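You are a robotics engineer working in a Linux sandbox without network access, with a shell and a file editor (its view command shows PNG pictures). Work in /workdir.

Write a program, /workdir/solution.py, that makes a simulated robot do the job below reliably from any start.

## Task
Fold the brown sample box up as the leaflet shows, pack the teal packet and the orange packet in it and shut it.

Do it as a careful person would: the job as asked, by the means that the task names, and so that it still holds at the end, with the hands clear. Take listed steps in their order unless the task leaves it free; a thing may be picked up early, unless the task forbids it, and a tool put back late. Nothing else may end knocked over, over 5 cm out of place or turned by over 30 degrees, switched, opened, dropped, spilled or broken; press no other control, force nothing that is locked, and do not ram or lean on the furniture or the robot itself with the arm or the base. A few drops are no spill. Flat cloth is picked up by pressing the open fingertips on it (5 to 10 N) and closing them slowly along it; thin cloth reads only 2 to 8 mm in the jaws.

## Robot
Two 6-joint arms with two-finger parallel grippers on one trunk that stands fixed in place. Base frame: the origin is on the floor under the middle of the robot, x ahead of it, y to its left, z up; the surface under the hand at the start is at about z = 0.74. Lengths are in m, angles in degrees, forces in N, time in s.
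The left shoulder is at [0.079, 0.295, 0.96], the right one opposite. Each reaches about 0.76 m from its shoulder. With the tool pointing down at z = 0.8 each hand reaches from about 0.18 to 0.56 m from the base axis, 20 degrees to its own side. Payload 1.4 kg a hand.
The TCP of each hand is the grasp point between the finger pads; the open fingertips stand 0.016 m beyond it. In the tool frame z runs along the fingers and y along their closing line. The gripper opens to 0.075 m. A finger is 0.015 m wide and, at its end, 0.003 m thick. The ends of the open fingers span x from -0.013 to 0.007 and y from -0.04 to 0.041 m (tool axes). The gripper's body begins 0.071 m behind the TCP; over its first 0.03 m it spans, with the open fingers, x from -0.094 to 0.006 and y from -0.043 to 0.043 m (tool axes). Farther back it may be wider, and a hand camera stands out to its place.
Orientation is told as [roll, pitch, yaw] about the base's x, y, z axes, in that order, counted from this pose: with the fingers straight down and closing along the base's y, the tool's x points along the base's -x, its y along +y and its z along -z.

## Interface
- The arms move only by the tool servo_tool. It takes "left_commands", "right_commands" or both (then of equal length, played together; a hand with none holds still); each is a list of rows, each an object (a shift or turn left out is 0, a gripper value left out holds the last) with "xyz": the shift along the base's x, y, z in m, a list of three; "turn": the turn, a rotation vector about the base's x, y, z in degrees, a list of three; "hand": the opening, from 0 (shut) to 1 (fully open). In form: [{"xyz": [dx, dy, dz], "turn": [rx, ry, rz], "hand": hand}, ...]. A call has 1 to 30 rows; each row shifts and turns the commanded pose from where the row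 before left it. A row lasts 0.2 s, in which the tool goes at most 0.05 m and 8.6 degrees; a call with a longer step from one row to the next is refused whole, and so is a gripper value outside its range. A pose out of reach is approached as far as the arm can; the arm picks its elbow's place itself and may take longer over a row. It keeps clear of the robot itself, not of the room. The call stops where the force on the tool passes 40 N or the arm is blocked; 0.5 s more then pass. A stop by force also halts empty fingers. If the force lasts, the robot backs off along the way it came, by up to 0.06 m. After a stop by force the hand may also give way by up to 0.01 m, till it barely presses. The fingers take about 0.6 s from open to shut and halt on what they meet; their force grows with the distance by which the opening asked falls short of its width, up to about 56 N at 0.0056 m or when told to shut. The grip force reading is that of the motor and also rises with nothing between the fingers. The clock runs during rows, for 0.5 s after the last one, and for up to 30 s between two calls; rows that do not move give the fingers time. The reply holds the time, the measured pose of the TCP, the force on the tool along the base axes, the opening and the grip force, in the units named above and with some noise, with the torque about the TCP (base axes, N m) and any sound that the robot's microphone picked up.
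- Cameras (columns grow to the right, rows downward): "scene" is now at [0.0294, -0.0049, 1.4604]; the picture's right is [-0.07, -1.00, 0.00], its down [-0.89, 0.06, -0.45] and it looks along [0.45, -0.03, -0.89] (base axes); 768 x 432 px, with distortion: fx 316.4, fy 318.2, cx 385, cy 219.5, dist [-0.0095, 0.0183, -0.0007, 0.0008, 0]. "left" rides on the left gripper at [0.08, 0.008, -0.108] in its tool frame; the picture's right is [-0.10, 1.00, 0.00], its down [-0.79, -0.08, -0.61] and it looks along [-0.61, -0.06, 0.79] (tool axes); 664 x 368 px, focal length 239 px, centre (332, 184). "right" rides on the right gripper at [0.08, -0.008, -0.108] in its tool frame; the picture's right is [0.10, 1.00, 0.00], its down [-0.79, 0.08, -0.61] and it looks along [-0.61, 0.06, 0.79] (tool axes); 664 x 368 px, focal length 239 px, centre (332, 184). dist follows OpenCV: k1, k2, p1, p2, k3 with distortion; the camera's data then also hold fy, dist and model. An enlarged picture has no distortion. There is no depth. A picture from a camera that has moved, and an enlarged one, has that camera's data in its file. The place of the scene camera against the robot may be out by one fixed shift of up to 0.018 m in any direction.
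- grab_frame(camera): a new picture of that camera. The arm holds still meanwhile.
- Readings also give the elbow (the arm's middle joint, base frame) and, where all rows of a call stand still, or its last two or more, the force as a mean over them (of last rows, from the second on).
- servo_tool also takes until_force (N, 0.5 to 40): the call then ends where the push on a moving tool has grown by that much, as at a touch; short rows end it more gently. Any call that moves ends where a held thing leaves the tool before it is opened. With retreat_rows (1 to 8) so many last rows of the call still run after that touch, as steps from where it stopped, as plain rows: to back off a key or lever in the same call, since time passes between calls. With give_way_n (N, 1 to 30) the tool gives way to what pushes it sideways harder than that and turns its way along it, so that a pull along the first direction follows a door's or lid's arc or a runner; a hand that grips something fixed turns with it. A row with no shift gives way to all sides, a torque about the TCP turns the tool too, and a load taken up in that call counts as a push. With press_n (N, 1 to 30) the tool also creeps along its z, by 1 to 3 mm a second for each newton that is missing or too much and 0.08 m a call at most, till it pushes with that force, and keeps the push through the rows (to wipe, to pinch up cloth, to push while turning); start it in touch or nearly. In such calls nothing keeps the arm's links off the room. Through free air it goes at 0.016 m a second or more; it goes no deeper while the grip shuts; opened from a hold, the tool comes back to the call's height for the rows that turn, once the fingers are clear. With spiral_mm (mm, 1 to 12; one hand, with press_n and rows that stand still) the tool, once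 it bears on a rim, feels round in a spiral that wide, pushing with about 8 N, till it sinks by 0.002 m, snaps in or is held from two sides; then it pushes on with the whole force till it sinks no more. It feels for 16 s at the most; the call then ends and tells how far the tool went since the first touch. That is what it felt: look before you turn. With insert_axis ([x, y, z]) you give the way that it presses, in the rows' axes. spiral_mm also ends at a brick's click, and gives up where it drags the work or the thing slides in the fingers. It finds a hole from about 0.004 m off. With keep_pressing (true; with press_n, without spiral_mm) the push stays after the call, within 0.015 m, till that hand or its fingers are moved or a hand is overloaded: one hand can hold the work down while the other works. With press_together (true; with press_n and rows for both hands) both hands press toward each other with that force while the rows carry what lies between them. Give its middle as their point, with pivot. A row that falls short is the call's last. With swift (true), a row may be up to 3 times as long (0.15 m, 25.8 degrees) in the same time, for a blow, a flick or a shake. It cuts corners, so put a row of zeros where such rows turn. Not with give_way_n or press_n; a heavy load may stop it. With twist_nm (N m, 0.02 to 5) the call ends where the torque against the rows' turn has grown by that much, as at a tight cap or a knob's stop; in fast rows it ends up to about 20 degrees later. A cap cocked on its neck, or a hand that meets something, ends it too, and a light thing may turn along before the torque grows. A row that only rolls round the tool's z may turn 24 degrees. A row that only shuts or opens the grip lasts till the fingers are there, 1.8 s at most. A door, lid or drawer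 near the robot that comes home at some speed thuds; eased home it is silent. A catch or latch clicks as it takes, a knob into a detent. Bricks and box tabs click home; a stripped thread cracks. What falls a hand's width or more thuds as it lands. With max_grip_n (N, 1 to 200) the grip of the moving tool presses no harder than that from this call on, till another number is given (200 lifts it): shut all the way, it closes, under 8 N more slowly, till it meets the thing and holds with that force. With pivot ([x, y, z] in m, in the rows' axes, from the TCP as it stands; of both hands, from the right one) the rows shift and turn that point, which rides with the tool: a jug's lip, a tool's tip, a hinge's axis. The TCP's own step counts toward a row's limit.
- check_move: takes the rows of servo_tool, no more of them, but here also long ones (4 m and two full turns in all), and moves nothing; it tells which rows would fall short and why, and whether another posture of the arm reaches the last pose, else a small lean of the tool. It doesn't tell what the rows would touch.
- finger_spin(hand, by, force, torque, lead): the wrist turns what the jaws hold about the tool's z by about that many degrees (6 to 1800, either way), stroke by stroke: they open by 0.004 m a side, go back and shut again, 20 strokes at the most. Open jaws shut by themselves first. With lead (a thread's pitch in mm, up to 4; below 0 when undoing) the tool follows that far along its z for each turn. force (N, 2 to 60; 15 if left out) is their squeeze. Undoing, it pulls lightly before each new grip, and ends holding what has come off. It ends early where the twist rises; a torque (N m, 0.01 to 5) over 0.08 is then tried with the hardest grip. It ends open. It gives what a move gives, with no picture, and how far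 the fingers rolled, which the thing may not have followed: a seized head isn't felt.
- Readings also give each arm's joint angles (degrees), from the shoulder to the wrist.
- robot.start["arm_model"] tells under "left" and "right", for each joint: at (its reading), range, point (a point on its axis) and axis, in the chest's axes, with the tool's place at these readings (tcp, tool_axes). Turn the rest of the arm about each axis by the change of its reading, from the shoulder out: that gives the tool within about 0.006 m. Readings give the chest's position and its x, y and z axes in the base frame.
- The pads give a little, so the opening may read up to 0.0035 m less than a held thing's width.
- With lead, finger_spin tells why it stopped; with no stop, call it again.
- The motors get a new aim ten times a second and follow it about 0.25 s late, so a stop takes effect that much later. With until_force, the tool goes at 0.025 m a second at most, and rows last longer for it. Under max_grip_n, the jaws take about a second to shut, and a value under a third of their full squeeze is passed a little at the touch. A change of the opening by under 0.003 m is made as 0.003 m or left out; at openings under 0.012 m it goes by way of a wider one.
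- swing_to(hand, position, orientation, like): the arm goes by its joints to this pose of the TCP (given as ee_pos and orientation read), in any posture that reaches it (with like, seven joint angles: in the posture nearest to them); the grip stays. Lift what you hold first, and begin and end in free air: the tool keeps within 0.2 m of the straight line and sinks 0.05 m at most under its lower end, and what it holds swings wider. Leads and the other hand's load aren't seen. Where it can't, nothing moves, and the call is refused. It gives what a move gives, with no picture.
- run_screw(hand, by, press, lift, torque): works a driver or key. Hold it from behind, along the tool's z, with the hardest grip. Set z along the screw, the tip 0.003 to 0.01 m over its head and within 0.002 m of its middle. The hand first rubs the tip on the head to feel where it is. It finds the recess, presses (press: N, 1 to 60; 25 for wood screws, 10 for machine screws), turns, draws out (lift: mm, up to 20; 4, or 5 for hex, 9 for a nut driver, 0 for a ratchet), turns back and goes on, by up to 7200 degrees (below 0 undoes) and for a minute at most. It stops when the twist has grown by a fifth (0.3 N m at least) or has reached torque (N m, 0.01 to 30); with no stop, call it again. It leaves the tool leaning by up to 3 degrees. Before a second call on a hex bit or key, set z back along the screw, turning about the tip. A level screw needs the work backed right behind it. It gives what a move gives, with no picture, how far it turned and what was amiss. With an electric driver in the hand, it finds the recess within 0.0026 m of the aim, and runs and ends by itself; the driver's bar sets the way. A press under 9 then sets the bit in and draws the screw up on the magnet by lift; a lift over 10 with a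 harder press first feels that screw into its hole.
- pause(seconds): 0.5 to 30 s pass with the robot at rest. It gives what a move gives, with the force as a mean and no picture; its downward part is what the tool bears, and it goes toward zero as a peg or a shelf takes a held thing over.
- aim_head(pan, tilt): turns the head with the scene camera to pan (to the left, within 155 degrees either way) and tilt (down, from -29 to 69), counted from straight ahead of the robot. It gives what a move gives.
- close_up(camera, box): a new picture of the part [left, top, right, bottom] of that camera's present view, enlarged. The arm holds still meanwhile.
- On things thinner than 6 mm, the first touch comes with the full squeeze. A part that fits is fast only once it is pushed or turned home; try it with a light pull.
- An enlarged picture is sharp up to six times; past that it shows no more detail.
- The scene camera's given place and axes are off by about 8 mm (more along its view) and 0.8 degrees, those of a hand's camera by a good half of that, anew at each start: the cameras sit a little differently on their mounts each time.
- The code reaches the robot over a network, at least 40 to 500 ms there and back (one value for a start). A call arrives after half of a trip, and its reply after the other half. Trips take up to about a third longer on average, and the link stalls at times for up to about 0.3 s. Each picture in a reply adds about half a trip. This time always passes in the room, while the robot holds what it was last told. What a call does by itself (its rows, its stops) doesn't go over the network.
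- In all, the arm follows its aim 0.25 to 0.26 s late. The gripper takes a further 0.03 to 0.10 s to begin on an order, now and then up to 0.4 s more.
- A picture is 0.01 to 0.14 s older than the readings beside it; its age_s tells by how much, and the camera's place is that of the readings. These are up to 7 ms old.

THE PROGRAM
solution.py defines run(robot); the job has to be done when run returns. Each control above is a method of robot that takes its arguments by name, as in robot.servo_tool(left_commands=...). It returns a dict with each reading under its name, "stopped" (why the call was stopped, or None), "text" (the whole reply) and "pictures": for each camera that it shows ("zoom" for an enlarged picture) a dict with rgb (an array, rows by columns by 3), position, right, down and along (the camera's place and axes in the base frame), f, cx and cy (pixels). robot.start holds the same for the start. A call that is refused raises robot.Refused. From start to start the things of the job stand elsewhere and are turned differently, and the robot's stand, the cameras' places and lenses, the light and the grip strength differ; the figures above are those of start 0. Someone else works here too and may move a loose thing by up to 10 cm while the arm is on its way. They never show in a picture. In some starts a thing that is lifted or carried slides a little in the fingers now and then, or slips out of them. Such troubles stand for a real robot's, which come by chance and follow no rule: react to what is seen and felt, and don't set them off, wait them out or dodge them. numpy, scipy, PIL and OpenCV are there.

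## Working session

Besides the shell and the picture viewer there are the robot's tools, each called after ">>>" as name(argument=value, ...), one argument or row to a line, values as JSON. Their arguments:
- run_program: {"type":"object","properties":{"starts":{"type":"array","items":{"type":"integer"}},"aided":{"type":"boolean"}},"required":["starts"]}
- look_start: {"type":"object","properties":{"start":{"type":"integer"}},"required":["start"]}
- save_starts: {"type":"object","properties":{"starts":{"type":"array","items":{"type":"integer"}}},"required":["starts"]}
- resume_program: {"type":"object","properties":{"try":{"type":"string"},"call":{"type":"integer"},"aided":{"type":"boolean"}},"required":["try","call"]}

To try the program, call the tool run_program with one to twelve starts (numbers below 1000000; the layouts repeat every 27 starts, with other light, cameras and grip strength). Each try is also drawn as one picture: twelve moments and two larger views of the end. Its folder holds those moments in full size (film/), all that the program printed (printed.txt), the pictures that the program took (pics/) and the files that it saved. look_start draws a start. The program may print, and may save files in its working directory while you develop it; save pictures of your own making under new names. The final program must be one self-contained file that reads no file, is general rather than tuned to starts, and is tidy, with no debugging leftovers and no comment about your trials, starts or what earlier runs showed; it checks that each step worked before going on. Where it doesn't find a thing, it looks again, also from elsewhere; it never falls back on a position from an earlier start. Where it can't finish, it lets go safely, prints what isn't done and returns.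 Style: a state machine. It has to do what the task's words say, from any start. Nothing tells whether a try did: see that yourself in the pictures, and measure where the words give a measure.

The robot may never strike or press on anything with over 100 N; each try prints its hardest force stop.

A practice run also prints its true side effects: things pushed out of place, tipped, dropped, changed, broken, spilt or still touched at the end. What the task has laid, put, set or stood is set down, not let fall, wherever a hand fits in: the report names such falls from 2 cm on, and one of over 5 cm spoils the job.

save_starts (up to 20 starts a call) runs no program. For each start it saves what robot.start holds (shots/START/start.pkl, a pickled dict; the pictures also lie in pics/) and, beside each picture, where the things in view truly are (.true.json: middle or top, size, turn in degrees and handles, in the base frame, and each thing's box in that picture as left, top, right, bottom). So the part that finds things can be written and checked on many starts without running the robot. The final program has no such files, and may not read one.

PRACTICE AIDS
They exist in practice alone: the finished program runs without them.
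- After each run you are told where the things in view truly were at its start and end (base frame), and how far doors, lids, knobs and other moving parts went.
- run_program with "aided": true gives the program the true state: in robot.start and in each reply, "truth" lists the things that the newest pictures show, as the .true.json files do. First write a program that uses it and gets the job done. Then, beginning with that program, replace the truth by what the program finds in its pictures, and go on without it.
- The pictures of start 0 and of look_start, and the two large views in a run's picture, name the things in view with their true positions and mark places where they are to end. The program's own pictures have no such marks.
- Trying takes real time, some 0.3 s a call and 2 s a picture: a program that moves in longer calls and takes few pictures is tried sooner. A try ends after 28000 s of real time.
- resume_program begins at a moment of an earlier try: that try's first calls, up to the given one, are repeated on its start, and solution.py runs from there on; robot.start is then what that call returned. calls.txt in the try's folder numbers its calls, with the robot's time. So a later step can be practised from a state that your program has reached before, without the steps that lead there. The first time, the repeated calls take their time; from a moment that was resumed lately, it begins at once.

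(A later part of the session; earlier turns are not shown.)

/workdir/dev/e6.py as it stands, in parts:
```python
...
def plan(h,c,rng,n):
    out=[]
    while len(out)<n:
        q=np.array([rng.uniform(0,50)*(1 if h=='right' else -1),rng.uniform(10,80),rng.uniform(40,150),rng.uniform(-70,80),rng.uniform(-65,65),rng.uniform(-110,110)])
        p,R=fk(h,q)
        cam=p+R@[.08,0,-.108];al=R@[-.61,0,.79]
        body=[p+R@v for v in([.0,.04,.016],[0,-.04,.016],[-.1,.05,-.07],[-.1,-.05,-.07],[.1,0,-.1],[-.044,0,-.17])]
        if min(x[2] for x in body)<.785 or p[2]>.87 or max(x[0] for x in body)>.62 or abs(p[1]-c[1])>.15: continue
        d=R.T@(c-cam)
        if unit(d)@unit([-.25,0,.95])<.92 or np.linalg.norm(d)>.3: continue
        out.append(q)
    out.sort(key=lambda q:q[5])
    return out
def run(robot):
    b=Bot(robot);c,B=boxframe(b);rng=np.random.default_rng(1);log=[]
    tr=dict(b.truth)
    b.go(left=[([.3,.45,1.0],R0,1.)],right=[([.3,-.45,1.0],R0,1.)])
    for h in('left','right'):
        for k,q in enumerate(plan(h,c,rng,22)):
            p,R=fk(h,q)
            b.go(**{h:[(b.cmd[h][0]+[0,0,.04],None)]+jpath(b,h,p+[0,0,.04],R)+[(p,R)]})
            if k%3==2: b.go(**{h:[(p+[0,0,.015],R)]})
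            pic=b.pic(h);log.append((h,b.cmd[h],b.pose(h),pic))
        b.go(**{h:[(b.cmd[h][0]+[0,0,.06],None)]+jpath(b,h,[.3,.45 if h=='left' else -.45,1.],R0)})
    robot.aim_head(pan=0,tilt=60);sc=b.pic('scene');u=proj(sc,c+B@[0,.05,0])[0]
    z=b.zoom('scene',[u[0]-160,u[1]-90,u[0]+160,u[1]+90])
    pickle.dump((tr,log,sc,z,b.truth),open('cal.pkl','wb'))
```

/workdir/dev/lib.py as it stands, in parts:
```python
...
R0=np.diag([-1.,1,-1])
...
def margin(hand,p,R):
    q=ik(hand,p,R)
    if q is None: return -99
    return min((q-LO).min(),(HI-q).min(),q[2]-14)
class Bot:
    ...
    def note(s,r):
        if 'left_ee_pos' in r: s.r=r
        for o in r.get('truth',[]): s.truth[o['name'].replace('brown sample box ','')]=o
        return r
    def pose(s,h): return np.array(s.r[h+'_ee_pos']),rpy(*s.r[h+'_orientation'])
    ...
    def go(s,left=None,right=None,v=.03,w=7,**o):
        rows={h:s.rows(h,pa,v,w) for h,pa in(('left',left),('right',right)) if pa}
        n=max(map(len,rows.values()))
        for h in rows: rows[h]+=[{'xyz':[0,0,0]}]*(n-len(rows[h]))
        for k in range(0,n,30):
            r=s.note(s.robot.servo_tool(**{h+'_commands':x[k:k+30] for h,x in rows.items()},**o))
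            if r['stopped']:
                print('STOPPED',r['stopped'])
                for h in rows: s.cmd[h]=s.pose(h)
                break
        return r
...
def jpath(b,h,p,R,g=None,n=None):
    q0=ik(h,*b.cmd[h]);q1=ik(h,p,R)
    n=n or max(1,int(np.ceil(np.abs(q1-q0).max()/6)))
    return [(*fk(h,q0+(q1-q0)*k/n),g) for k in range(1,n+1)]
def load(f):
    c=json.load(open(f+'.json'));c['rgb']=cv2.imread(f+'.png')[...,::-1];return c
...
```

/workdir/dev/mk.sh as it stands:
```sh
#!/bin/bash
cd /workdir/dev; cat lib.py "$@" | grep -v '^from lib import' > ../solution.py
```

```bash
cd /workdir; cat $(ls -d runs/*/ | tail -1)printed.txt | cut -c1-220
```

```text
pre t=19.9 r p=[ 0.3393 -0.2182  0.7509] err=[13.7 -0.7 -5.5] rerr=[-8.6  5.6  4. ] F=[1.5, -1.6, 3.1] w=0.0598 g=0.1
pinch t=26.8 r p=[ 0.3424 -0.2018  0.7629] err=[13.1  6.   6.5] rerr=[-5.1  4.1  5.9] F=[-0.5, -1.0, 5.1] w=0.0021 g=56.4
   box [0.362, -0.1, 0.741] -106.0 0 {'bw': 0, 'fw': 0, 'iw': 0, 'lbe': 0, 'lfe': 0, 'llw': 0, 'ls': 0, 'l': 0, 'rbe': 0, 'rfe': 0, 'rlw': 0, 'rs': 31, 'wt': 0}
moved t=32.3 r p=[ 0.3981 -0.1244  0.7751] err=[22.3  1.   0.1] rerr=[-10.4  -1.6   0.3] F=[-5.4, -2.7, 2.9] w=0.0021 g=55.6
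   box [0.359, -0.059, 0.742] -68.0 0 {'bw': 0, 'fw': 0, 'iw': 0, 'lbe': 1, 'lfe': 0, 'llw': 0, 'ls': 0, 'l': 0, 'rbe': 0, 'rfe': 0, 'rlw': 0, 'rs': 71, 'wt': 0}
at 90 t=34.6 r p=[ 0.3943 -0.1019  0.7754] err=[24.5  7.   6.7] rerr=[-9.6 -2.1 -1. ] F=[-4.9, -4.5, 6.8] w=0.0021 g=56.7
   box [0.361, -0.056, 0.743] -67.0 1 {'bw': 2, 'fw': 0, 'iw': 0, 'lbe': 1, 'lfe': 0, 'llw': 0, 'ls': 0, 'l': 0, 'rbe': 0, 'rfe': 0, 'rlw': 0, 'rs': 101, 'wt': 0}
   box [0.352, -0.042, 0.742] -68.0 0 {'bw': 0, 'fw': 0, 'iw': 0, 'lbe': 1, 'lfe': 0, 'llw': 0, 'ls': 0, 'l': 0, 'rbe': 0, 'rfe': 0, 'rlw': 0, 'rs': 50, 'wt': 0}
at 90 t=42.3 r p=[ 0.3912 -0.099   0.7753] err=[17.  11.   6.6] rerr=[-8.1 -0.7 -0.2] F=[-2.6, -1.4, 7.4] w=0.0021 g=56.0
   box [0.362, -0.048, 0.742] -64.0 0 {'bw': 0, 'fw': 0, 'iw': 0, 'lbe': 1, 'lfe': 0, 'llw': 0, 'ls': 0, 'l': 0, 'rbe': 0, 'rfe': 0, 'rlw': 0, 'rs': 99, 'wt': 0}
   box [0.36, -0.046, 0.742] -64.0 0 {'bw': 0, 'fw': 0, 'iw': 0, 'lbe': 1, 'lfe': 0, 'llw': 0, 'ls': 0, 'l': 0, 'rbe': 0, 'rfe': 0, 'rlw': 0, 'rs': 57, 'wt': 0}
at 120 t=71.5 r p=[ 0.3987 -0.0924  0.7647] err=[18.9  5.6 -0.1] rerr=[-9.1 -2.7 -3. ] F=[-2.4, -2.9, 4.2] w=0.0021 g=56.0
   box [0.374, -0.056, 0.744] -61.0 2 {'bw': 2, 'fw': 0, 'iw': 0, 'lbe': 2, 'lfe': 0, 'llw': 0, 'ls': 0, 'l': 0, 'rbe': -3, 'rfe': 0, 'rlw': 0, 'rs': 128, 'wt': 0}
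   box [0.368, -0.048, 0.742] -62.0 0 {'bw': 0, 'fw': 0, 'iw': 0, 'lbe': 1, 'lfe': 0, 'llw': 0, 'ls': 0, 'l': 0, 'rbe': -1, 'rfe': 0, 'rlw': 0, 'rs': 66, 'wt': 0}
at 120 t=80.1 r p=[ 0.4071 -0.0958  0.7656] err=[17.1  4.   0.4] rerr=[-9.9 -2.6 -2.8] F=[-5.2, -7.2, 3.6] w=0.0021 g=55.7
   box [0.381, -0.061, 0.744] -58.0 2 {'bw': 2, 'fw': 0, 'iw': 0, 'lbe': 2, 'lfe': 0, 'llw': 0, 'ls': 0, 'l': 0, 'rbe': -3, 'rfe': 0, 'rlw': 0, 'rs': 127, 'wt': 0}
   box [0.374, -0.05, 0.742] -59.0 0 {'bw': 0, 'fw': 0, 'iw': 0, 'lbe': 1, 'lfe': 0, 'llw': 0, 'ls': 0, 'l': 0, 'rbe': -1, 'rfe': 0, 'rlw': 0, 'rs': 75, 'wt': 0}
at 140 t=110.3 r p=[ 0.4138 -0.084   0.7685] err=[21.2  6.6 12.5] rerr=[-8.2 -5.6 -4.5] F=[-3.8, -10.0, 10.0] w=0.0024 g=55.9
   box [0.395, -0.057, 0.751] -56.0 6 {'bw': 3, 'fw': -1, 'iw': 0, 'lbe': 2, 'lfe': 0, 'llw': 0, 'ls': 6, 'l': 1, 'rbe': -11, 'rfe': -10, 'rlw': 0, 'rs': 144, 'wt': 0}
   box [0.383, -0.053, 0.742] -57.0 0 {'bw': 0, 'fw': 0, 'iw': 0, 'lbe': 1, 'lfe': 0, 'llw': 0, 'ls': 1, 'l': 0, 'rbe': -4, 'rfe': -4, 'rlw': 0, 'rs': 81, 'wt': 0}
at 140 t=119.8 r p=[ 0.4239 -0.0873  0.7674] err=[20.9  5.5 11.6] rerr=[-8.2 -5.6 -4.6] F=[-4.0, -8.2, 9.4] w=0.0024 g=56.1
   box [0.404, -0.061, 0.75] -53.0 6 {'bw': 3, 'fw': 0, 'iw': 0, 'lbe': 2, 'lfe': 0, 'llw': 0, 'ls': 5, 'l': 1, 'rbe': -14, 'rfe': -14, 'rlw': 0, 'rs': 145, 'wt': 0}
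   box [0.395, -0.059, 0.742] -54.0 0 {'bw': 0, 'fw': 0, 'iw': 0, 'lbe': 1, 'lfe': 0, 'llw': 0, 'ls': 1, 'l': 0, 'rbe': -15, 'rfe': -15, 'rlw': 0, 'rs': 89, 'wt': 0}
   box [0.395, -0.059, 0.742] -54.0 0 {'bw': 0, 'fw': 0, 'iw': 0, 'lbe': 1, 'lfe': 0, 'llw': 0, 'ls': 1, 'l': 0, 'rbe': -15, 'rfe': -15, 'rlw': 0, 'rs': 89, 'wt': 0}
   box [0.395, -0.059, 0.742] -54.0 0 {'bw': 0, 'fw': 0, 'iw': 0, 'lbe': 1, 'lfe': 0, 'llw': 0, 'ls': 1, 'l': 0, 'rbe': -15, 'rfe': -15, 'rlw': 0, 'rs': 89, 'wt': 0}
```

```bash
cd /workdir; python3 - <<'EOF'
import pickle,cv2,numpy as np
tr,log,sc,z,te=pickle.load(open('runs/015_start8/cal.pkl','rb'))
print(log[0][3].keys(),z.keys(),z['rgb'].shape,z['f'],sc.keys())
ims=[cv2.resize(l[3]['rgb'][...,::-1],(498,276)) for l in log[::4]]+[cv2.resize(z['rgb'][...,::-1],(498,276))]
cv2.imwrite('pics/m.png',np.vstack([np.hstack(ims[k:k+3]) for k in range(0,12,3)]))
EOF
```

```text
dict_keys(['position', 'right', 'down', 'along', 'f', 'cx', 'cy', 'age_s', 'rgb']) dict_keys(['position', 'right', 'down', 'along', 'f', 'cx', 'cy', 'age_s', 'rgb']) (435, 768, 3) 782.1 dict_keys(['position', 'right', 'down', 'along', 'f', 'cx', 'cy', 'fy', 'dist', 'model', 'age_s', 'rgb'])
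```

View /workdir/pics/m.png

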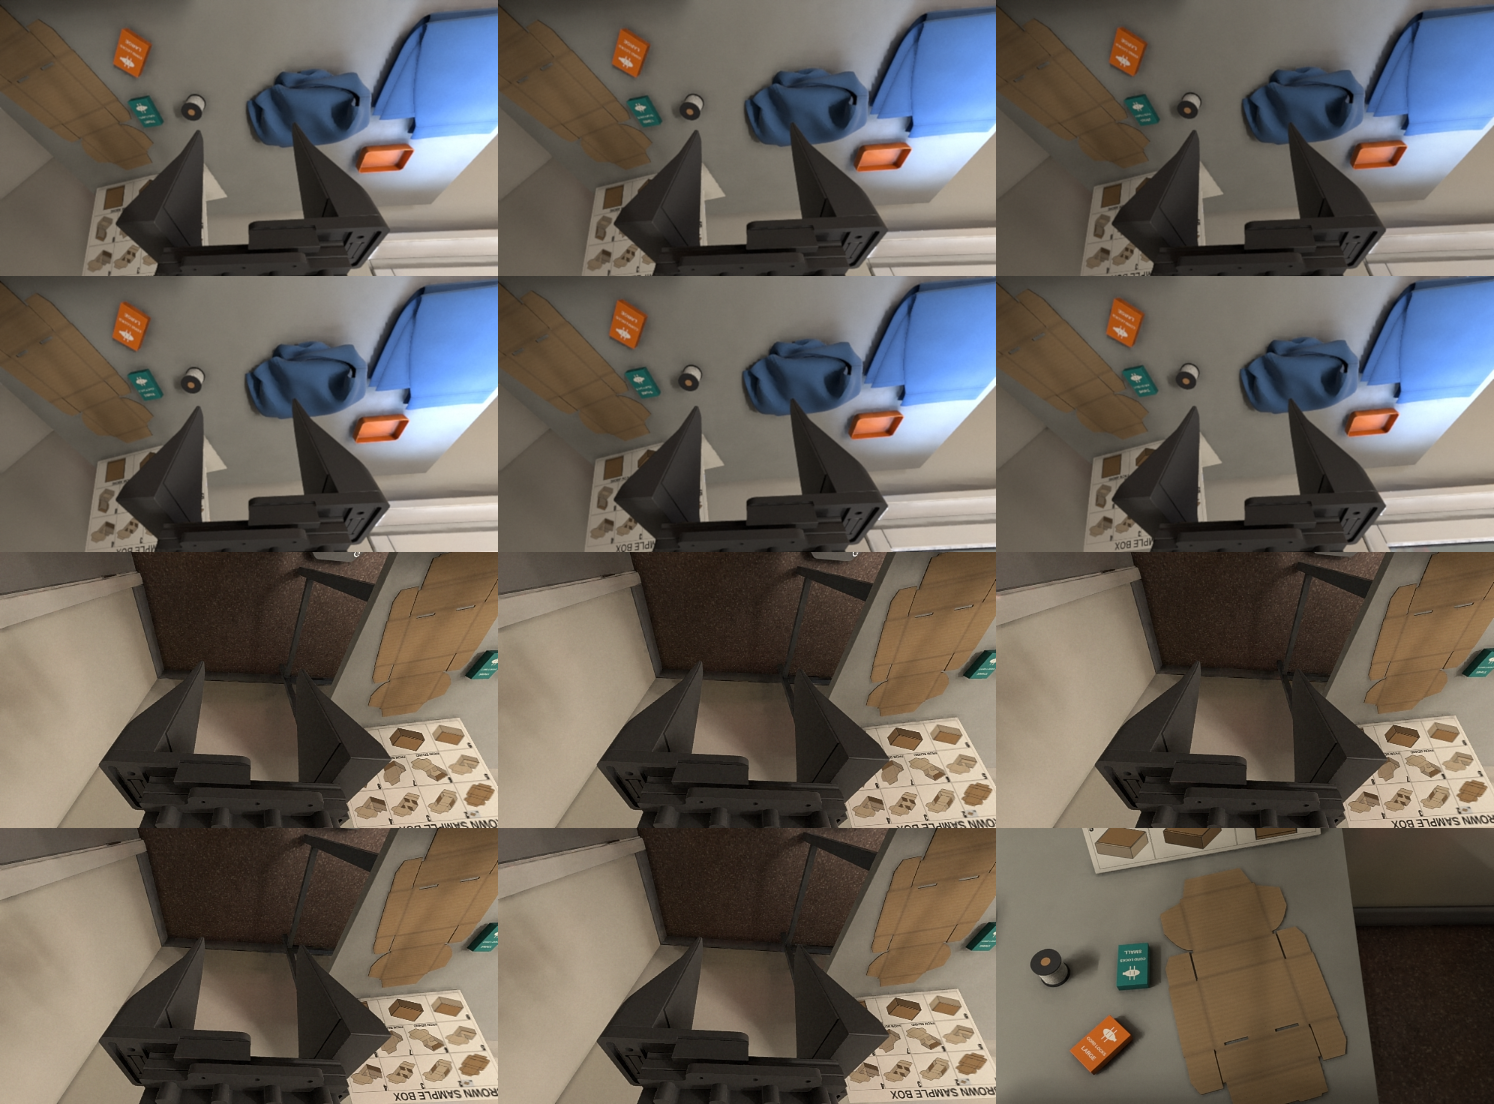

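```bash
cd /workdir; head -c 1200 runs/015_start8/printed.txt; head -8 runs/015_start8/calls.txt; python3 - <<'EOF'
import pickle,cv2,numpy as np
np.set_printoptions(precision=3,suppress=True)
for s in (0,8,16):
  tr,log,sc,z,te=pickle.load(open(f'runs/015_start{s}/cal.pkl','rb'))
  for l in log[::5]: print(s,l[0],l[1][0],l[2][0])
EOF
```

```text
1 3.4 s servo_tool
2 4.9 s servo_tool
3 5.0 s grab_frame
4 5.8 s servo_tool
5 5.9 s grab_frame
6 6.8 s servo_tool
7 7.6 s servo_tool
8 7.7 s grab_frame
0 left [0.338 0.049 0.839] [0.298 0.452 1.03 ]
0 left [0.422 0.028 0.851] [0.298 0.452 1.031]
0 left [ 0.389 -0.004  0.865] [0.297 0.451 1.037]
0 left [ 0.394 -0.008  0.833] [0.296 0.45  1.042]
0 left [0.357 0.02  0.875] [0.296 0.449 1.046]
0 right [ 0.365 -0.062  0.851] [ 0.298 -0.45   1.031]
0 right [ 0.333 -0.148  0.88 ] [ 0.298 -0.45   1.034]
0 right [ 0.425 -0.065  0.832] [ 0.297 -0.449  1.04 ]
0 right [ 0.365 -0.074  0.864] [ 0.296 -0.448  1.045]
8 left [0.297 0.137 0.842] [0.299 0.449 1.029]
8 left [0.335 0.061 0.849] [0.299 0.45  1.032]
8 left [ 0.337 -0.008  0.844] [0.298 0.449 1.036]
8 left [0.344 0.001 0.843] [0.297 0.449 1.041]
8 left [0.389 0.107 0.86 ] [0.295 0.449 1.047]
8 right [0.39  0.022 0.814] [ 0.298 -0.45   1.03 ]
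8 right [ 0.407 -0.05   0.84 ] [ 0.298 -0.449  1.036]
8 right [ 0.425 -0.065  0.832] [ 0.296 -0.449  1.041]
8 right [ 0.364 -0.067  0.863] [ 0.296 -0.448  1.046]
16 left [ 0.355 -0.055  0.833] [0.299 0.45  1.03 ]
16 left [ 0.4   -0.059  0.859] [0.298 0.45  1.032]
16 left [ 0.43  -0.054  0.861] [0.298 0.449 1.036]
16 left [0.42  0.005 0.865] [0.297 0.449 1.039]
16 left [ 0.368 -0.076  0.859] [0.296 0.448 1.045]
16 right [ 0.378 -0.142  0.868] [ 0.299 -0.45   1.029]
16 right [ 0.365 -0.062  0.866] [ 0.298 -0.45   1.032]
16 right [ 0.345 -0.088  0.855] [ 0.297 -0.449  1.038]
16 right [ 0.371 -0.003  0.832] [ 0.296 -0.449  1.044]
```

```bash
cd /workdir; cat > dev/e9.py <<'EOF'
from lib import *
def run(robot):
    b=Bot(robot)
    def t(r): print('>>',r['stopped'],'|',r['text'][:r['text'].find('time_s')][:700].strip(),r['left_ee_pos'],r['left_orientation'],r['left_joint angles'],[k for k in r if not k.startswith(('left','right'))])
    t(b.go(left=[([.3,.45,1.0],R0,1.)]))
    t(b.go(left=[([.3,.45,1.04],R0,1.),([.3,.45,1.1],R0,1.),([.3,.40,.9],R0,1.)]))
    t(robot.servo_tool(left_commands=[{'xyz':[0,0,-.04]}]*2))
    t(robot.servo_tool(left_commands=[{'xyz':[0,0,-.04]}]*2))
    t(robot.servo_tool(left_commands=[{'xyz':[.04,0,0]}]*9+[{'xyz':[-.04,0,0]}]*9))
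    t(robot.swing_to(hand='left',position=[.35,.3,.92],orientation=[0,0,0]))
    t(robot.servo_tool(left_commands=[{'xyz':[0,0,0]}]*2))
    print(robot.pause(seconds=1)['text'])
EOF
dev/mk.sh e9.py
```

```text
(no output)
```

>>> run_program(
  starts=[0],
  aided=true,
)

```text
start 0: the program ran to its end; ended at 13 s after 8 calls; force stops 0; side effects: none; picture: runs/020_start0/film.png
truly, at the start (base frame, m): brown sample box middle [0.386, -0.034, 0.741], turned -114.0 degrees; teal packet middle [0.317, 0.179, 0.749], turned -1.0 degrees; brown sample box inside top [0.388, -0.035, 0.743], turned -114.0 degrees; orange packet middle [0.532, 0.175, 0.749], turned -48.0 degrees; brown sample box right side middle [0.348, -0.122, 0.741], turned to -0.0 degrees (shut 90.0, open 0.0); brown sample box right front ear middle [0.268, -0.086, 0.741], turned to -0.0 degrees (shut 90.0, open 0.0); spool of white cord middle [0.45, 0.31, 0.763], turned 180.0 degrees; brown sample box front wall middle [0.308, 0.0, 0.741], turned to -0.0 degrees (shut 90.0, open 0.0); brown sample box wall top middle [0.283, 0.011, 0.741], turned to -0.0 degrees (shut 90.0, open 0.0); brown sample box right back ear middle [0.426, -0.156, 0.741], turned to 0.0 degrees (shut 90.0, open 0.0); brown sample box inner wall middle [0.258, 0.022, 0.741], turned to 0.0 degrees (shut 90.0, open 0.0); brown sample box left front ear middle [0.345, 0.088, 0.741], turned to -0.0 degrees (shut 90.0, open 0.0); brown sample box back wall middle [0.465, -0.069, 0.741], turned to -0.0 degrees (shut 90.0, open 0.0); brown sample box left side middle [0.425, 0.053, 0.741], turned to -0.0 degrees (shut 90.0, open 0.0); brown sample box left back ear middle [0.503, 0.019, 0.741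], turned to 0.0 degrees (shut 90.0, open 0.0); brown sample box right lid wing middle [0.507, -0.18, 0.741], turned to 0.0 degrees (shut 90.0, open 0.0)
truly, at the end (base frame, m): brown sample box middle [0.386, -0.034, 0.741], turned -114.0 degrees; teal packet middle [0.317, 0.179, 0.749], turned -1.0 degrees; brown sample box inside top [0.388, -0.035, 0.743], turned -114.0 degrees; orange packet middle [0.532, 0.175, 0.749], turned -48.0 degrees; spool of white cord middle [0.45, 0.31, 0.763], turned 180.0 degrees; brown sample box right side middle [0.348, -0.122, 0.741], turned to -0.0 degrees (shut 90.0, open 0.0); brown sample box right front ear middle [0.268, -0.086, 0.741], turned to -0.0 degrees (shut 90.0, open 0.0); brown sample box front wall middle [0.308, 0.0, 0.741], turned to -0.0 degrees (shut 90.0, open 0.0); brown sample box wall top middle [0.283, 0.011, 0.741], turned to -0.0 degrees (shut 90.0, open 0.0); brown sample box right back ear middle [0.426, -0.156, 0.741], turned to 0.0 degrees (shut 90.0, open 0.0); brown sample box inner wall middle [0.258, 0.022, 0.741], turned to 0.0 degrees (shut 90.0, open 0.0); brown sample box back wall middle [0.465, -0.069, 0.741], turned to -0.0 degrees (shut 90.0, open 0.0); brown sample box left side middle [0.425, 0.053, 0.741], turned to -0.0 degrees (shut 90.0, open 0.0); brown sample box left front ear middle [0.345, 0.088, 0.741], turned to -0.0 degrees (shut 90.0, open 0.0); brown sample box left back ear middle [0.503, 0.019, 0.741], turned to 0.0 degrees (shut 90.0, open 0.0); brown sample box right lid wing middle [0.507, -0.18, 0.741], turned to 0.0 degrees (shut 90.0, open 0.0)
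truly, parts that move: brown sample box right side turns from 90 (shut) to 0 (open) degrees: -0 at the start, -0 to -0 on the way, -0 at the end; brown sample box right front ear turns from 90 (shut) to 0 (open) degrees: -0 at the start, -0 to -0 on the way, -0 at the end; brown sample box front wall turns from 90 (shut) to 0 (open) degrees: -0 at the start, -0 to -0 on the way, -0 at the end; brown sample box wall top turns from 90 (shut) to 0 (open) degrees: -0 at the start, -0 to -0 on the way, -0 at the end; brown sample box right back ear turns from 90 (shut) to 0 (open) degrees: 0 at the start, 0 to 0 on the way, 0 at the end; brown sample box inner wall turns from 90 (shut) to 0 (open) degrees: 0 at the start, 0 to 0 on the way, 0 at the end; brown sample box left front ear turns from 90 (shut) to 0 (open) degrees: -0 at the start, -0 to -0 on the way, -0 at the end; brown sample box back wall turns from 90 (shut) to 0 (open) degrees: -0 at the start, -0 to -0 on the way, -0 at the end
>> None |  [0.2995, 0.4519, 0.998] [0.8, 0.0, 0.1] [-27.9, 10.6, 0.0, 88.9, 80.1, 90.7, -27.7] ['stopped', 'text', 'time_s', 'chest position', 'chest axes', 'head pan, tilt', 'truth', 'pictures']
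>> None |  [0.2987, 0.4528, 1.0298] [1.0, -0.5, 0.4] [-28.1, 11.1, 0.0, 81.0, 87.0, 90.7, -27.7] ['stopped', 'text', 'time_s', 'chest position', 'chest axes', 'head pan, tilt', 'truth', 'pictures']
>> None |  [0.298, 0.4525, 0.9498] [0.6, 0.4, 0.2] [-28.1, 11.0, 0.0, 99.5, 69.6, 90.7, -27.9] ['stopped', 'text', 'time_s', 'chest position', 'chest axes', 'head pan, tilt', 'truth', 'pictures']
>> None |  [0.2993, 0.453, 0.8732] [0.9, -0.3, 0.1] [-28.1, 14.9, 0.0, 112.6, 51.8, 90.7, -28.0] ['stopped', 'text', 'time_s', 'chest position', 'chest axes', 'head pan, tilt', 'truth', 'pictures']
>> None |  [0.5191, 0.4557, 0.8728] [1.5, -3.5, -0.2] [-17.1, 68.0, 0.0, 22.8, 85.4, 90.4, -17.2] ['stopped', 'text', 'time_s', 'chest position', 'chest axes', 'head pan, tilt', 'truth', 'pictures']
>> None |  [0.3513, 0.302, 0.9188] [0.1, 0.4, -0.1] [-0.3, 15.6, 0.0, 100.8, 64.0, 90.1, -0.4] ['stopped', 'text', 'time_s', 'chest position', 'chest axes', 'head pan, tilt', 'truth', 'pictures']
>> None |  [0.3511, 0.3015, 0.919] [0.1, 0.5, -0.2] [-0.2, 15.6, 0.0, 100.8, 64.0, 90.1, -0.3] ['stopped', 'text', 'time_s', 'chest position', 'chest axes', 'head pan, tilt', 'truth', 'pictures']
time_s: 13.3
left_ee_pos: [0.3509, 0.3015, 0.9189]
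left_orientation: [0.1, 0.5, -0.2]
left_contact_force: [6.6, 1.4, 0.9]
left_mean force: [6.63, 0.36, 1.79]
left_ft_torque: [0.02, 0.04, -0.04]
left_gripper_width: 0.0749
left_grip_force: 0.1
left_joint angles: [-0.2, 15.6, 0.0, 100.8, 64.0, 90.1, -0.3]
left_elbow: [0.151, 0.3001, 1.2141]
right_ee_pos: [0.3284, -0.0749, 0.9519]
right_orientation: [0.0, -1.0, 0.1]
right_contact_force: [-0.3, -0.2, 0.1]
right_mean force: [0.28, 0.11, 0.03]
right_ft_torque: [-0.01, 0.0, 0.0]
right_gripper_width: 0.0749
right_grip_force: 0.0
right_joint angles: [36.0, 24.5, 0.0, 81.0, 73.7, 90.6, 35.9]
right_elbow: [0.1649, -0.2238, 1.2]
chest position: [0.0001, 0.0, 0.9599]
chest axes: [[1.0, 0.0, 0.0], [0.0, 1.0, 0.0], [0.0, 0.0, 1.0]]
head pan, tilt: [-3.7, 63.3]
```

```bash
cd /workdir; cat $(ls -d runs/*/ | tail -1)printed.txt | cut -c1-900 | head -14
```

```text
>> None |  [0.2995, 0.4519, 0.998] [0.8, 0.0, 0.1] [-27.9, 10.6, 0.0, 88.9, 80.1, 90.7, -27.7] ['stopped', 'text', 'time_s', 'chest position', 'chest axes', 'head pan, tilt', 'truth', 'pictures']
>> None |  [0.2987, 0.4528, 1.0298] [1.0, -0.5, 0.4] [-28.1, 11.1, 0.0, 81.0, 87.0, 90.7, -27.7] ['stopped', 'text', 'time_s', 'chest position', 'chest axes', 'head pan, tilt', 'truth', 'pictures']
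>> None |  [0.298, 0.4525, 0.9498] [0.6, 0.4, 0.2] [-28.1, 11.0, 0.0, 99.5, 69.6, 90.7, -27.9] ['stopped', 'text', 'time_s', 'chest position', 'chest axes', 'head pan, tilt', 'truth', 'pictures']
>> None |  [0.2993, 0.453, 0.8732] [0.9, -0.3, 0.1] [-28.1, 14.9, 0.0, 112.6, 51.8, 90.7, -28.0] ['stopped', 'text', 'time_s', 'chest position', 'chest axes', 'head pan, tilt', 'truth', 'pictures']
>> None |  [0.5191, 0.4557, 0.8728] [1.5, -3.5, -0.2] [-17.1, 68.0, 0.0, 22.8, 85.4, 90.4, -17.2] ['stopped', 'text', 'time_s', 'chest position', 'chest axes', 'head pan, tilt', 'truth', 'pictures']
>> None |  [0.3513, 0.302, 0.9188] [0.1, 0.4, -0.1] [-0.3, 15.6, 0.0, 100.8, 64.0, 90.1, -0.4] ['stopped', 'text', 'time_s', 'chest position', 'chest axes', 'head pan, tilt', 'truth', 'pictures']
>> None |  [0.3511, 0.3015, 0.919] [0.1, 0.5, -0.2] [-0.2, 15.6, 0.0, 100.8, 64.0, 90.1, -0.3] ['stopped', 'text', 'time_s', 'chest position', 'chest axes', 'head pan, tilt', 'truth', 'pictures']
time_s: 13.3
left_ee_pos: [0.3509, 0.3015, 0.9189]
left_orientation: [0.1, 0.5, -0.2]
left_contact_force: [6.6, 1.4, 0.9]
left_mean force: [6.63, 0.36, 1.79]
left_ft_torque: [0.02, 0.04, -0.04]
left_gripper_width: 0.0749
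```

```bash
cd /workdir; sed -i "s/r\['text'\]\[:r\['text'\].find('time_s')\]\[:700\].strip()/[l for l in r['text'].split('\\\\n') if not l.startswith(('left_','right_','chest','head','time_s'))]/; s/,\[k for k in r if not k.startswith((.left.,.right.))\]//; s/    print(robot.pause.*//" dev/e9.py; cat dev/e9.py | head -5; dev/mk.sh e9.py
```

```text
from lib import *
def run(robot):
    b=Bot(robot)
    def t(r): print('>>',r['stopped'],'|',[l for l in r['text'].split('\n') if not l.startswith(('left_','right_','chest','head','time_s'))],r['left_ee_pos'],r['left_orientation'],r['left_joint angles'])
    t(b.go(left=[([.3,.45,1.0],R0,1.)]))
```

>>> run_program(
  starts=[0],
)

```text
start 0: the program ran to its end; ended at 12 s after 7 calls; force stops 0; side effects: none; picture: runs/021_start0/film.png
truly, at the start (base frame, m): brown sample box middle [0.386, -0.034, 0.741], turned -114.0 degrees; teal packet middle [0.317, 0.179, 0.749], turned -1.0 degrees; brown sample box inside top [0.388, -0.035, 0.743], turned -114.0 degrees; orange packet middle [0.532, 0.175, 0.749], turned -48.0 degrees; brown sample box right side middle [0.348, -0.122, 0.741], turned to -0.0 degrees (shut 90.0, open 0.0); brown sample box right front ear middle [0.268, -0.086, 0.741], turned to -0.0 degrees (shut 90.0, open 0.0); spool of white cord middle [0.45, 0.31, 0.763], turned 180.0 degrees; brown sample box front wall middle [0.308, 0.0, 0.741], turned to -0.0 degrees (shut 90.0, open 0.0); brown sample box wall top middle [0.283, 0.011, 0.741], turned to -0.0 degrees (shut 90.0, open 0.0); brown sample box right back ear middle [0.426, -0.156, 0.741], turned to 0.0 degrees (shut 90.0, open 0.0); brown sample box inner wall middle [0.258, 0.022, 0.741], turned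 to 0.0 degrees (shut 90.0, open 0.0); brown sample box left front ear middle [0.345, 0.088, 0.741], turned to -0.0 degrees (shut 90.0, open 0.0); brown sample box back wall middle [0.465, -0.069, 0.741], turned to -0.0 degrees (shut 90.0, open 0.0); brown sample box left side middle [0.425, 0.053, 0.741], turned to -0.0 degrees (shut 90.0, open 0.0); brown sample box left back ear middle [0.503, 0.019, 0.741], turned to 0.0 degrees (shut 90.0, open 0.0); brown sample box right lid wing middle [0.507, -0.18, 0.741], turned to 0.0 degrees (shut 90.0, open 0.0)
truly, at the end (base frame, m): brown sample box middle [0.386, -0.034, 0.741], turned -114.0 degrees; teal packet middle [0.317, 0.179, 0.749], turned -1.0 degrees; brown sample box inside top [0.388, -0.035, 0.743], turned -114.0 degrees; orange packet middle [0.532, 0.175, 0.749], turned -48.0 degrees; spool of white cord middle [0.45, 0.31, 0.763], turned 180.0 degrees; brown sample box right side middle [0.348, -0.122, 0.741], turned to -0.0 degrees (shut 90.0, open 0.0); brown sample box right front ear middle [0.268, -0.086, 0.741], turned to -0.0 degrees (shut 90.0, open 0.0); brown sample box front wall middle [0.308, 0.0, 0.741], turned to -0.0 degrees (shut 90.0, open 0.0); brown sample box wall top middle [0.283, 0.011, 0.741], turned to -0.0 degrees (shut 90.0, open 0.0); brown sample box right back ear middle [0.426, -0.156, 0.741], turned to 0.0 degrees (shut 90.0, open 0.0); brown sample box inner wall middle [0.258, 0.022, 0.741], turned to 0.0 degrees (shut 90.0, open 0.0); brown sample box back wall middle [0.465, -0.069, 0.741], turned to -0.0 degrees (shut 90.0, open 0.0); brown sample box left side middle [0.425, 0.053, 0.741], turned to -0.0 degrees (shut 90.0, open 0.0); brown sample box left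 front ear middle [0.345, 0.088, 0.741], turned to -0.0 degrees (shut 90.0, open 0.0); brown sample box left back ear middle [0.503, 0.019, 0.741], turned to 0.0 degrees (shut 90.0, open 0.0); brown sample box right lid wing middle [0.507, -0.18, 0.741], turned to 0.0 degrees (shut 90.0, open 0.0)
truly, parts that move: brown sample box right side turns from 90 (shut) to 0 (open) degrees: -0 at the start, -0 to -0 on the way, -0 at the end; brown sample box right front ear turns from 90 (shut) to 0 (open) degrees: -0 at the start, -0 to -0 on the way, -0 at the end; brown sample box front wall turns from 90 (shut) to 0 (open) degrees: -0 at the start, -0 to -0 on the way, -0 at the end; brown sample box wall top turns from 90 (shut) to 0 (open) degrees: -0 at the start, -0 to -0 on the way, -0 at the end; brown sample box right back ear turns from 90 (shut) to 0 (open) degrees: 0 at the start, 0 to 0 on the way, 0 at the end; brown sample box inner wall turns from 90 (shut) to 0 (open) degrees: 0 at the start, 0 to 0 on the way, 0 at the end; brown sample box left front ear turns from 90 (shut) to 0 (open) degrees: -0 at the start, -0 to -0 on the way, -0 at the end; brown sample box back wall turns from 90 (shut) to 0 (open) degrees: -0 at the start, -0 to -0 on the way, -0 at the end
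>> None | ["left joints allow a turn about the tool's z of: [90.0, -150.0]"] [0.2995, 0.4519, 0.998] [0.8, 0.0, 0.1] [-27.9, 10.6, 0.0, 88.9, 80.1, 90.7, -27.7]
>> None | ['left hand out of reach, approached as far as the arm can: row 2 (row 2: joint 4 at its end (1 is at the shoulder); short by 0.011 m and 0.0 degrees)', "left joints allow a turn about the tool's z of: [90.0, -150.0]"] [0.2987, 0.4528, 1.0298] [1.0, -0.5, 0.4] [-28.1, 11.1, 0.0, 81.0, 87.0, 90.7, -27.7]
>> None | ["left joints allow a turn about the tool's z of: [90.0, -150.0]"] [0.298, 0.4525, 0.9498] [0.6, 0.4, 0.2] [-28.1, 11.0, 0.0, 99.5, 69.6, 90.7, -27.9]
>> None | ["left joints allow a turn about the tool's z of: [90.0, -150.0]"] [0.2993, 0.453, 0.8732] [0.9, -0.3, 0.1] [-28.1, 14.9, 0.0, 112.6, 51.8, 90.7, -28.0]
>> None | ['left hand out of reach, approached as far as the arm can: row 6 (row 6: joint 4 at its end (1 is at the shoulder); short by 0.032 m and 0.0 degrees)', "left joints allow a turn about the tool's z of: [100.0, -140.0]"] [0.5191, 0.4557, 0.8728] [1.5, -3.5, -0.2] [-17.1, 68.0, 0.0, 22.8, 85.4, 90.4, -17.2]
>> None | [] [0.3513, 0.302, 0.9188] [0.1, 0.4, -0.1] [-0.3, 15.6, 0.0, 100.8, 64.0, 90.1, -0.4]
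>> None | ["left joints allow a turn about the tool's z of: [120.0, -120.0]"] [0.3511, 0.3015, 0.919] [0.1, 0.5, -0.2] [-0.2, 15.6, 0.0, 100.8, 64.0, 90.1, -0.3]
```

```bash
cd /workdir; python3 - <<'EOF'
s=open('dev/lib.py').read()
s=s.replace("""            if r['stopped']:
                print('STOPPED',r['stopped'])""","""            if r['stopped'] or 'out of reach' in r['text']:
                print('STOPPED',r['stopped'],[l for l in r['text'].split('\\n') if 'out of reach' in l])""")
open('dev/lib.py','w').write(s)
s=open('dev/e6.py').read()
s=s.replace("[.3,.45,1.0],R0,1.","[.3,.42,.95],R0,1.").replace("[.3,-.45,1.0],R0,1.","[.3,-.42,.95],R0,1.").replace("[.3,.45 if h=='left' else -.45,1.]","[.3,.42 if h=='left' else -.42,.95]")
s=s.replace("        out.append(q)","        if min(margin(h,p+[0,0,dz],R) for dz in(0,.06))<4: continue\n        out.append(q)")
s=s.replace("b.go(**{h:[(b.cmd[h][0]+[0,0,.04],None)]+jpath(b,h,p+[0,0,.04],R)+[(p,R)]})","if k: b.go(**{h:[(b.cmd[h][0]+[0,0,.04],None)]})\n            b.go(**{h:jpath(b,h,p+[0,0,.04],R)+[(p,R)]})")
s=s.replace("b.go(**{h:[(b.cmd[h][0]+[0,0,.06],None)]+jpath(","b.go(**{h:[(b.cmd[h][0]+[0,0,.04],None)]});b.go(**{h:jpath(")
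s=s.replace("log.append((h,b.cmd[h],b.pose(h),pic))","log.append((h,b.cmd[h],b.pose(h),pic,b.r[h+'_joint angles']))")
open('dev/e6.py','w').write(s)
EOF
cat dev/e6.py | tail -14; dev/mk.sh e6.py
```

```text
    b=Bot(robot);c,B=boxframe(b);rng=np.random.default_rng(1);log=[]
    tr=dict(b.truth)
    b.go(left=[([.3,.42,.95],R0,1.)],right=[([.3,-.42,.95],R0,1.)])
    for h in('left','right'):
        for k,q in enumerate(plan(h,c,rng,22)):
            p,R=fk(h,q)
            if k: b.go(**{h:[(b.cmd[h][0]+[0,0,.04],None)]})
            b.go(**{h:jpath(b,h,p+[0,0,.04],R)+[(p,R)]})
            if k%3==2: b.go(**{h:[(p+[0,0,.015],R)]})
            pic=b.pic(h);log.append((h,b.cmd[h],b.pose(h),pic,b.r[h+'_joint angles']))
        b.go(**{h:[(b.cmd[h][0]+[0,0,.04],None)]});b.go(**{h:jpath(b,h,[.3,.42 if h=='left' else -.42,.95],R0)})
    robot.aim_head(pan=0,tilt=60);sc=b.pic('scene');u=proj(sc,c+B@[0,.05,0])[0]
    z=b.zoom('scene',[u[0]-160,u[1]-90,u[0]+160,u[1]+90])
    pickle.dump((tr,log,sc,z,b.truth),open('cal.pkl','wb'))
```

>>> run_program(
  starts=[0,8,16],
  aided=true,
)

```text
start 0: the program ran to its end; ended at 246 s after 152 calls; force stops 0; side effects: none; picture: runs/022_start0/film.png
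truly, at the start (base frame, m): brown sample box middle [0.386, -0.034, 0.741], turned -114.0 degrees; teal packet middle [0.317, 0.179, 0.749], turned -1.0 degrees; brown sample box inside top [0.388, -0.035, 0.743], turned -114.0 degrees; orange packet middle [0.532, 0.175, 0.749], turned -48.0 degrees; brown sample box right side middle [0.348, -0.122, 0.741], turned to -0.0 degrees (shut 90.0, open 0.0); brown sample box right front ear middle [0.268, -0.086, 0.741], turned to -0.0 degrees (shut 90.0, open 0.0); spool of white cord middle [0.45, 0.31, 0.763], turned 180.0 degrees; brown sample box front wall middle [0.308, 0.0, 0.741], turned to -0.0 degrees (shut 90.0, open 0.0); brown sample box wall top middle [0.283, 0.011, 0.741], turned to -0.0 degrees (shut 90.0, open 0.0); brown sample box right back ear middle [0.426, -0.156, 0.741], turned to 0.0 degrees (shut 90.0, open 0.0); brown sample box inner wall middle [0.258, 0.022, 0.741], turned to 0.0 degrees (shut 90.0, open 0.0); brown sample box left front ear middle [0.345, 0.088, 0.741], turned to -0.0 degrees (shut 90.0, open 0.0); brown sample box back wall middle [0.465, -0.069, 0.741], turned to -0.0 degrees (shut 90.0, open 0.0); brown sample box left side middle [0.425, 0.053, 0.741], turned to -0.0 degrees (shut 90.0, open 0.0); brown sample box left back ear middle [0.503, 0.019, 0.741], turned to 0.0 degrees (shut 90.0, open 0.0); brown sample box right lid wing middle [0.507, -0.18, 0.741], turned to 0.0 degrees (shut 90.0, open 0.0)
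truly, at the end (base frame, m): brown sample box middle [0.386, -0.034, 0.741], turned -114.0 degrees; teal packet middle [0.317, 0.179, 0.749], turned -1.0 degrees; brown sample box inside top [0.388, -0.035, 0.743], turned -114.0 degrees; orange packet middle [0.532, 0.175, 0.749], turned -48.0 degrees; spool of white cord middle [0.45, 0.31, 0.763], turned 180.0 degrees; blue shorts middle [0.494, 0.58, 0.773], its own corners (two of the hem, then the upper outer ends) [[0.449, 0.591, 0.741], [0.457, 0.462, 0.741], [0.562, 0.462, 0.746], [0.587, 0.611, 0.742]], the middle of its top edge [0.514, 0.505, 0.741], 18% lying open; brown sample box right back ear middle [0.426, -0.156, 0.741], turned to 0.0 degrees (shut 90.0, open 0.0); brown sample box right side middle [0.348, -0.122, 0.741], turned to -0.0 degrees (shut 90.0, open 0.0); brown sample box right lid wing middle [0.507, -0.18, 0.741], turned to 0.0 degrees (shut 90.0, open 0.0); brown sample box right front ear middle [0.268, -0.086, 0.741], turned to -0.0 degrees (shut 90.0, open 0.0); brown sample box left front ear middle [0.345, 0.088, 0.741], turned to -0.0 degrees (shut 90.0, open 0.0); brown sample box back wall middle [0.465, -0.069, 0.741], turned to -0.0 degrees (shut 90.0, open 0.0); brown sample box left side middle [0.425, 0.053, 0.741], turned to -0.0 degrees (shut 90.0, open 0.0); brown sample box lid middle [0.539, -0.101, 0.741], turned to -0.0 degrees (shut 90.0, open 0.0); brown sample box inner wall middle [0.258, 0.022, 0.741], turned to 0.0 degrees (shut 90.0, open 0.0)
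truly, parts that move: brown sample box right side turns from 90 (shut) to 0 (open) degrees: -0 at the start, -0 to -0 on the way, -0 at the end; brown sample box right front ear turns from 90 (shut) to 0 (open) degrees: -0 at the start, -0 to -0 on the way, -0 at the end; brown sample box front wall turns from 90 (shut) to 0 (open) degrees: -0 at the start, -0 to -0 on the way, -0 at the end; brown sample box wall top turns from 90 (shut) to 0 (open) degrees: -0 at the start, -0 to -0 on the way, -0 at the end; brown sample box right back ear turns from 90 (shut) to 0 (open) degrees: 0 at the start, 0 to 0 on the way, 0 at the end; brown sample box inner wall turns from 90 (shut) to 0 (open) degrees: 0 at the start, 0 to 0 on the way, 0 at the end; brown sample box left front ear turns from 90 (shut) to 0 (open) degrees: -0 at the start, -0 to -0 on the way, -0 at the end; brown sample box back wall turns from 90 (shut) to 0 (open) degrees: -0 at the start, -0 to -0 on the way, -0 at the end

start 8: the program ran to its end; ended at 208 s after 152 calls; force stops 0; side effects: none; picture: runs/022_start8/film.png
truly, at the start (base frame, m): brown sample box middle [0.347, -0.004, 0.741], turned -75.0 degrees; teal packet middle [0.409, 0.184, 0.749], turned 95.0 degrees; brown sample box inside top [0.349, -0.003, 0.743], turned -75.0 degrees; orange packet middle [0.279, 0.216, 0.749], turned -132.0 degrees; brown sample box front wall middle [0.264, -0.026, 0.741], turned to -0.0 degrees (shut 90.0, open 0.0); brown sample box wall top middle [0.238, -0.034, 0.741], turned to -0.0 degrees (shut 90.0, open 0.0); brown sample box right front ear middle [0.288, -0.119, 0.741], turned to -0.0 degrees (shut 90.0, open 0.0); brown sample box inner wall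 middle [0.212, -0.041, 0.741], turned to 0.0 degrees (shut 90.0, open 0.0); spool of white cord middle [0.4, 0.31, 0.763], turned 180.0 degrees; brown sample box right side middle [0.372, -0.096, 0.741], turned to -0.0 degrees (shut 90.0, open 0.0); brown sample box left back ear middle [0.404, 0.111, 0.741], turned to 0.0 degrees (shut 90.0, open 0.0); brown sample box left side middle [0.322, 0.088, 0.741], turned to -0.0 degrees (shut 90.0, open 0.0); brown sample box left front ear middle [0.238, 0.065, 0.741], turned to -0.0 degrees (shut 90.0, open 0.0); brown sample box left lid wing middle [0.488, 0.122, 0.741], turned to 0.0 degrees (shut 90.0, open 0.0); brown sample box back wall middle [0.43, 0.019, 0.741], turned to -0.0 degrees (shut 90.0, open 0.0); brown sample box right back ear middle [0.454, -0.074, 0.741], turned to 0.0 degrees (shut 90.0, open 0.0)
truly, at the end (base frame, m): brown sample box middle [0.347, -0.004, 0.741], turned -75.0 degrees; teal packet middle [0.409, 0.184, 0.749], turned 95.0 degrees; brown sample box inside top [0.349, -0.003, 0.743], turned -75.0 degrees; orange packet middle [0.279, 0.216, 0.749], turned -132.0 degrees; spool of white cord middle [0.4, 0.31, 0.763], turned 180.0 degrees; blue shorts middle [0.444, 0.581, 0.773], its own corners (two of the hem, then the upper outer ends) [[0.399, 0.591, 0.741], [0.407, 0.462, 0.741], [0.512, 0.462, 0.746], [0.537, 0.611, 0.742]], the middle of its top edge [0.464, 0.505, 0.741], 18% lying open; brown sample box right front ear middle [0.288, -0.119, 0.741], turned to -0.0 degrees (shut 90.0, open 0.0); brown sample box left back ear middle [0.404, 0.111, 0.741], turned to 0.0 degrees (shut 90.0, open 0.0); brown sample box right side middle [0.372, -0.096, 0.741], turned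 to -0.0 degrees (shut 90.0, open 0.0); brown sample box left side middle [0.322, 0.088, 0.741], turned to -0.0 degrees (shut 90.0, open 0.0); brown sample box left lid wing middle [0.488, 0.122, 0.741], turned to 0.0 degrees (shut 90.0, open 0.0); brown sample box left front ear middle [0.238, 0.065, 0.741], turned to -0.0 degrees (shut 90.0, open 0.0); brown sample box right back ear middle [0.454, -0.074, 0.741], turned to 0.0 degrees (shut 90.0, open 0.0); brown sample box inner wall middle [0.212, -0.041, 0.741], turned to 0.0 degrees (shut 90.0, open 0.0); brown sample box wall top middle [0.238, -0.034, 0.741], turned to -0.0 degrees (shut 90.0, open 0.0); brown sample box front wall middle [0.264, -0.026, 0.741], turned to -0.0 degrees (shut 90.0, open 0.0)
truly, parts that move: brown sample box front wall turns from 90 (shut) to 0 (open) degrees: -0 at the start, -0 to -0 on the way, -0 at the end; brown sample box wall top turns from 90 (shut) to 0 (open) degrees: -0 at the start, -0 to -0 on the way, -0 at the end; brown sample box right front ear turns from 90 (shut) to 0 (open) degrees: -0 at the start, -0 to -0 on the way, -0 at the end; brown sample box inner wall turns from 90 (shut) to 0 (open) degrees: 0 at the start, 0 to 0 on the way, 0 at the end; brown sample box right side turns from 90 (shut) to 0 (open) degrees: -0 at the start, -0 to -0 on the way, -0 at the end; brown sample box left back ear turns from 90 (shut) to 0 (open) degrees: 0 at the start, 0 to 0 on the way, 0 at the end; brown sample box left side turns from 90 (shut) to 0 (open) degrees: -0 at the start, -0 to -0 on the way, -0 at the end; brown sample box left front ear turns from 90 (shut) to 0 (open) degrees: -0 at the start, -0 to -0 on the way, -0 at the end

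start 16: the program ran to its end; ended at 225 s after 152 calls; force stops 0; side effects: none; picture: runs/022_start16/film.png
truly, at the start (base frame, m): brown sample box middle [0.403, -0.087, 0.741], turned -98.0 degrees; teal packet middle [0.388, 0.104, 0.749], turned 88.0 degrees; brown sample box inside top [0.405, -0.088, 0.743], turned -98.0 degrees; orange packet middle [0.506, 0.095, 0.749], turned -90.0 degrees; brown sample box right front ear middle [0.304, -0.171, 0.741], turned to -0.0 degrees (shut 90.0, open 0.0); brown sample box wall top middle [0.291, -0.073, 0.741], turned to -0.0 degrees (shut 90.0, open 0.0); brown sample box front wall middle [0.318, -0.076, 0.741], turned to -0.0 degrees (shut 90.0, open 0.0); brown sample box inner wall middle [0.264, -0.069, 0.741], turned to -0.0 degrees (shut 90.0, open 0.0); brown sample box right side middle [0.391, -0.182, 0.741], turned to -0.0 degrees (shut 90.0, open 0.0); brown sample box left front ear middle [0.329, 0.019, 0.741], turned to -0.0 degrees (shut 90.0, open 0.0); brown sample box left side middle [0.416, 0.007, 0.741], turned to -0.0 degrees (shut 90.0, open 0.0); spool of white cord middle [0.5, 0.21, 0.763], turned 180.0 degrees; brown sample box right back ear middle [0.475, -0.193, 0.741], turned to 0.0 degrees (shut 90.0, open 0.0); brown sample box back wall middle [0.488, -0.099, 0.741], turned to -0.0 degrees (shut 90.0, open 0.0); brown sample box left back ear middle [0.5, -0.004, 0.741], turned to 0.0 degrees (shut 90.0, open 0.0); brown sample box right lid wing middle [0.56, -0.193, 0.741], turned to 0.0 degrees (shut 90.0, open 0.0)
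truly, at the end (base frame, m): brown sample box middle [0.403, -0.087, 0.741], turned -98.0 degrees; teal packet middle [0.388, 0.104, 0.749], turned 88.0 degrees; brown sample box inside top [0.405, -0.088, 0.743], turned -98.0 degrees; orange packet middle [0.506, 0.095, 0.749], turned -90.0 degrees; blue shorts middle [0.544, 0.48, 0.773], its own corners (two of the hem, then the upper outer ends) [[0.498, 0.491, 0.741], [0.507, 0.362, 0.741], [0.612, 0.362, 0.746], [0.637, 0.511, 0.742]], the middle of its top edge [0.564, 0.405, 0.741], 18% lying open; brown sample box right front ear middle [0.304, -0.171, 0.741], turned to -0.0 degrees (shut 90.0, open 0.0); brown sample box right side middle [0.391, -0.182, 0.741], turned to -0.0 degrees (shut 90.0, open 0.0); spool of white cord middle [0.5, 0.21, 0.763], turned 180.0 degrees; brown sample box right back ear middle [0.475, -0.193, 0.741], turned to 0.0 degrees (shut 90.0, open 0.0); brown sample box right lid wing middle [0.56, -0.193, 0.741], turned to 0.0 degrees (shut 90.0, open 0.0); brown sample box front wall middle [0.318, -0.076, 0.741], turned to -0.0 degrees (shut 90.0, open 0.0); brown sample box wall top middle [0.291, -0.073, 0.741], turned to -0.0 degrees (shut 90.0, open 0.0); brown sample box inner wall middle [0.264, -0.069, 0.741], turned to -0.0 degrees (shut 90.0, open 0.0); brown sample box back wall middle [0.488, -0.099, 0.741], turned to -0.0 degrees (shut 90.0, open 0.0); brown sample box left front ear middle [0.329, 0.019, 0.741], turned to -0.0 degrees (shut 90.0, open 0.0)
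truly, parts that move: brown sample box right front ear turns from 90 (shut) to 0 (open) degrees: -0 at the start, -0 to -0 on the way, -0 at the end; brown sample box wall top turns from 90 (shut) to 0 (open) degrees: -0 at the start, -0 to -0 on the way, -0 at the end; brown sample box front wall turns from 90 (shut) to 0 (open) degrees: -0 at the start, -0 to -0 on the way, -0 at the end; brown sample box inner wall turns from 90 (shut) to 0 (open) degrees: -0 at the start, -0 to -0 on the way, -0 at the end; brown sample box right side turns from 90 (shut) to 0 (open) degrees: -0 at the start, -0 to -0 on the way, -0 at the end; brown sample box left front ear turns from 90 (shut) to 0 (open) degrees: -0 at the start, -0 to -0 on the way, -0 at the end; brown sample box left side turns from 90 (shut) to 0 (open) degrees: -0 at the start, -0 to -0 on the way, -0 at the end; brown sample box right back ear turns from 90 (shut) to 0 (open) degrees: 0 at the start, 0 to 0 on the way, 0 at the end
```

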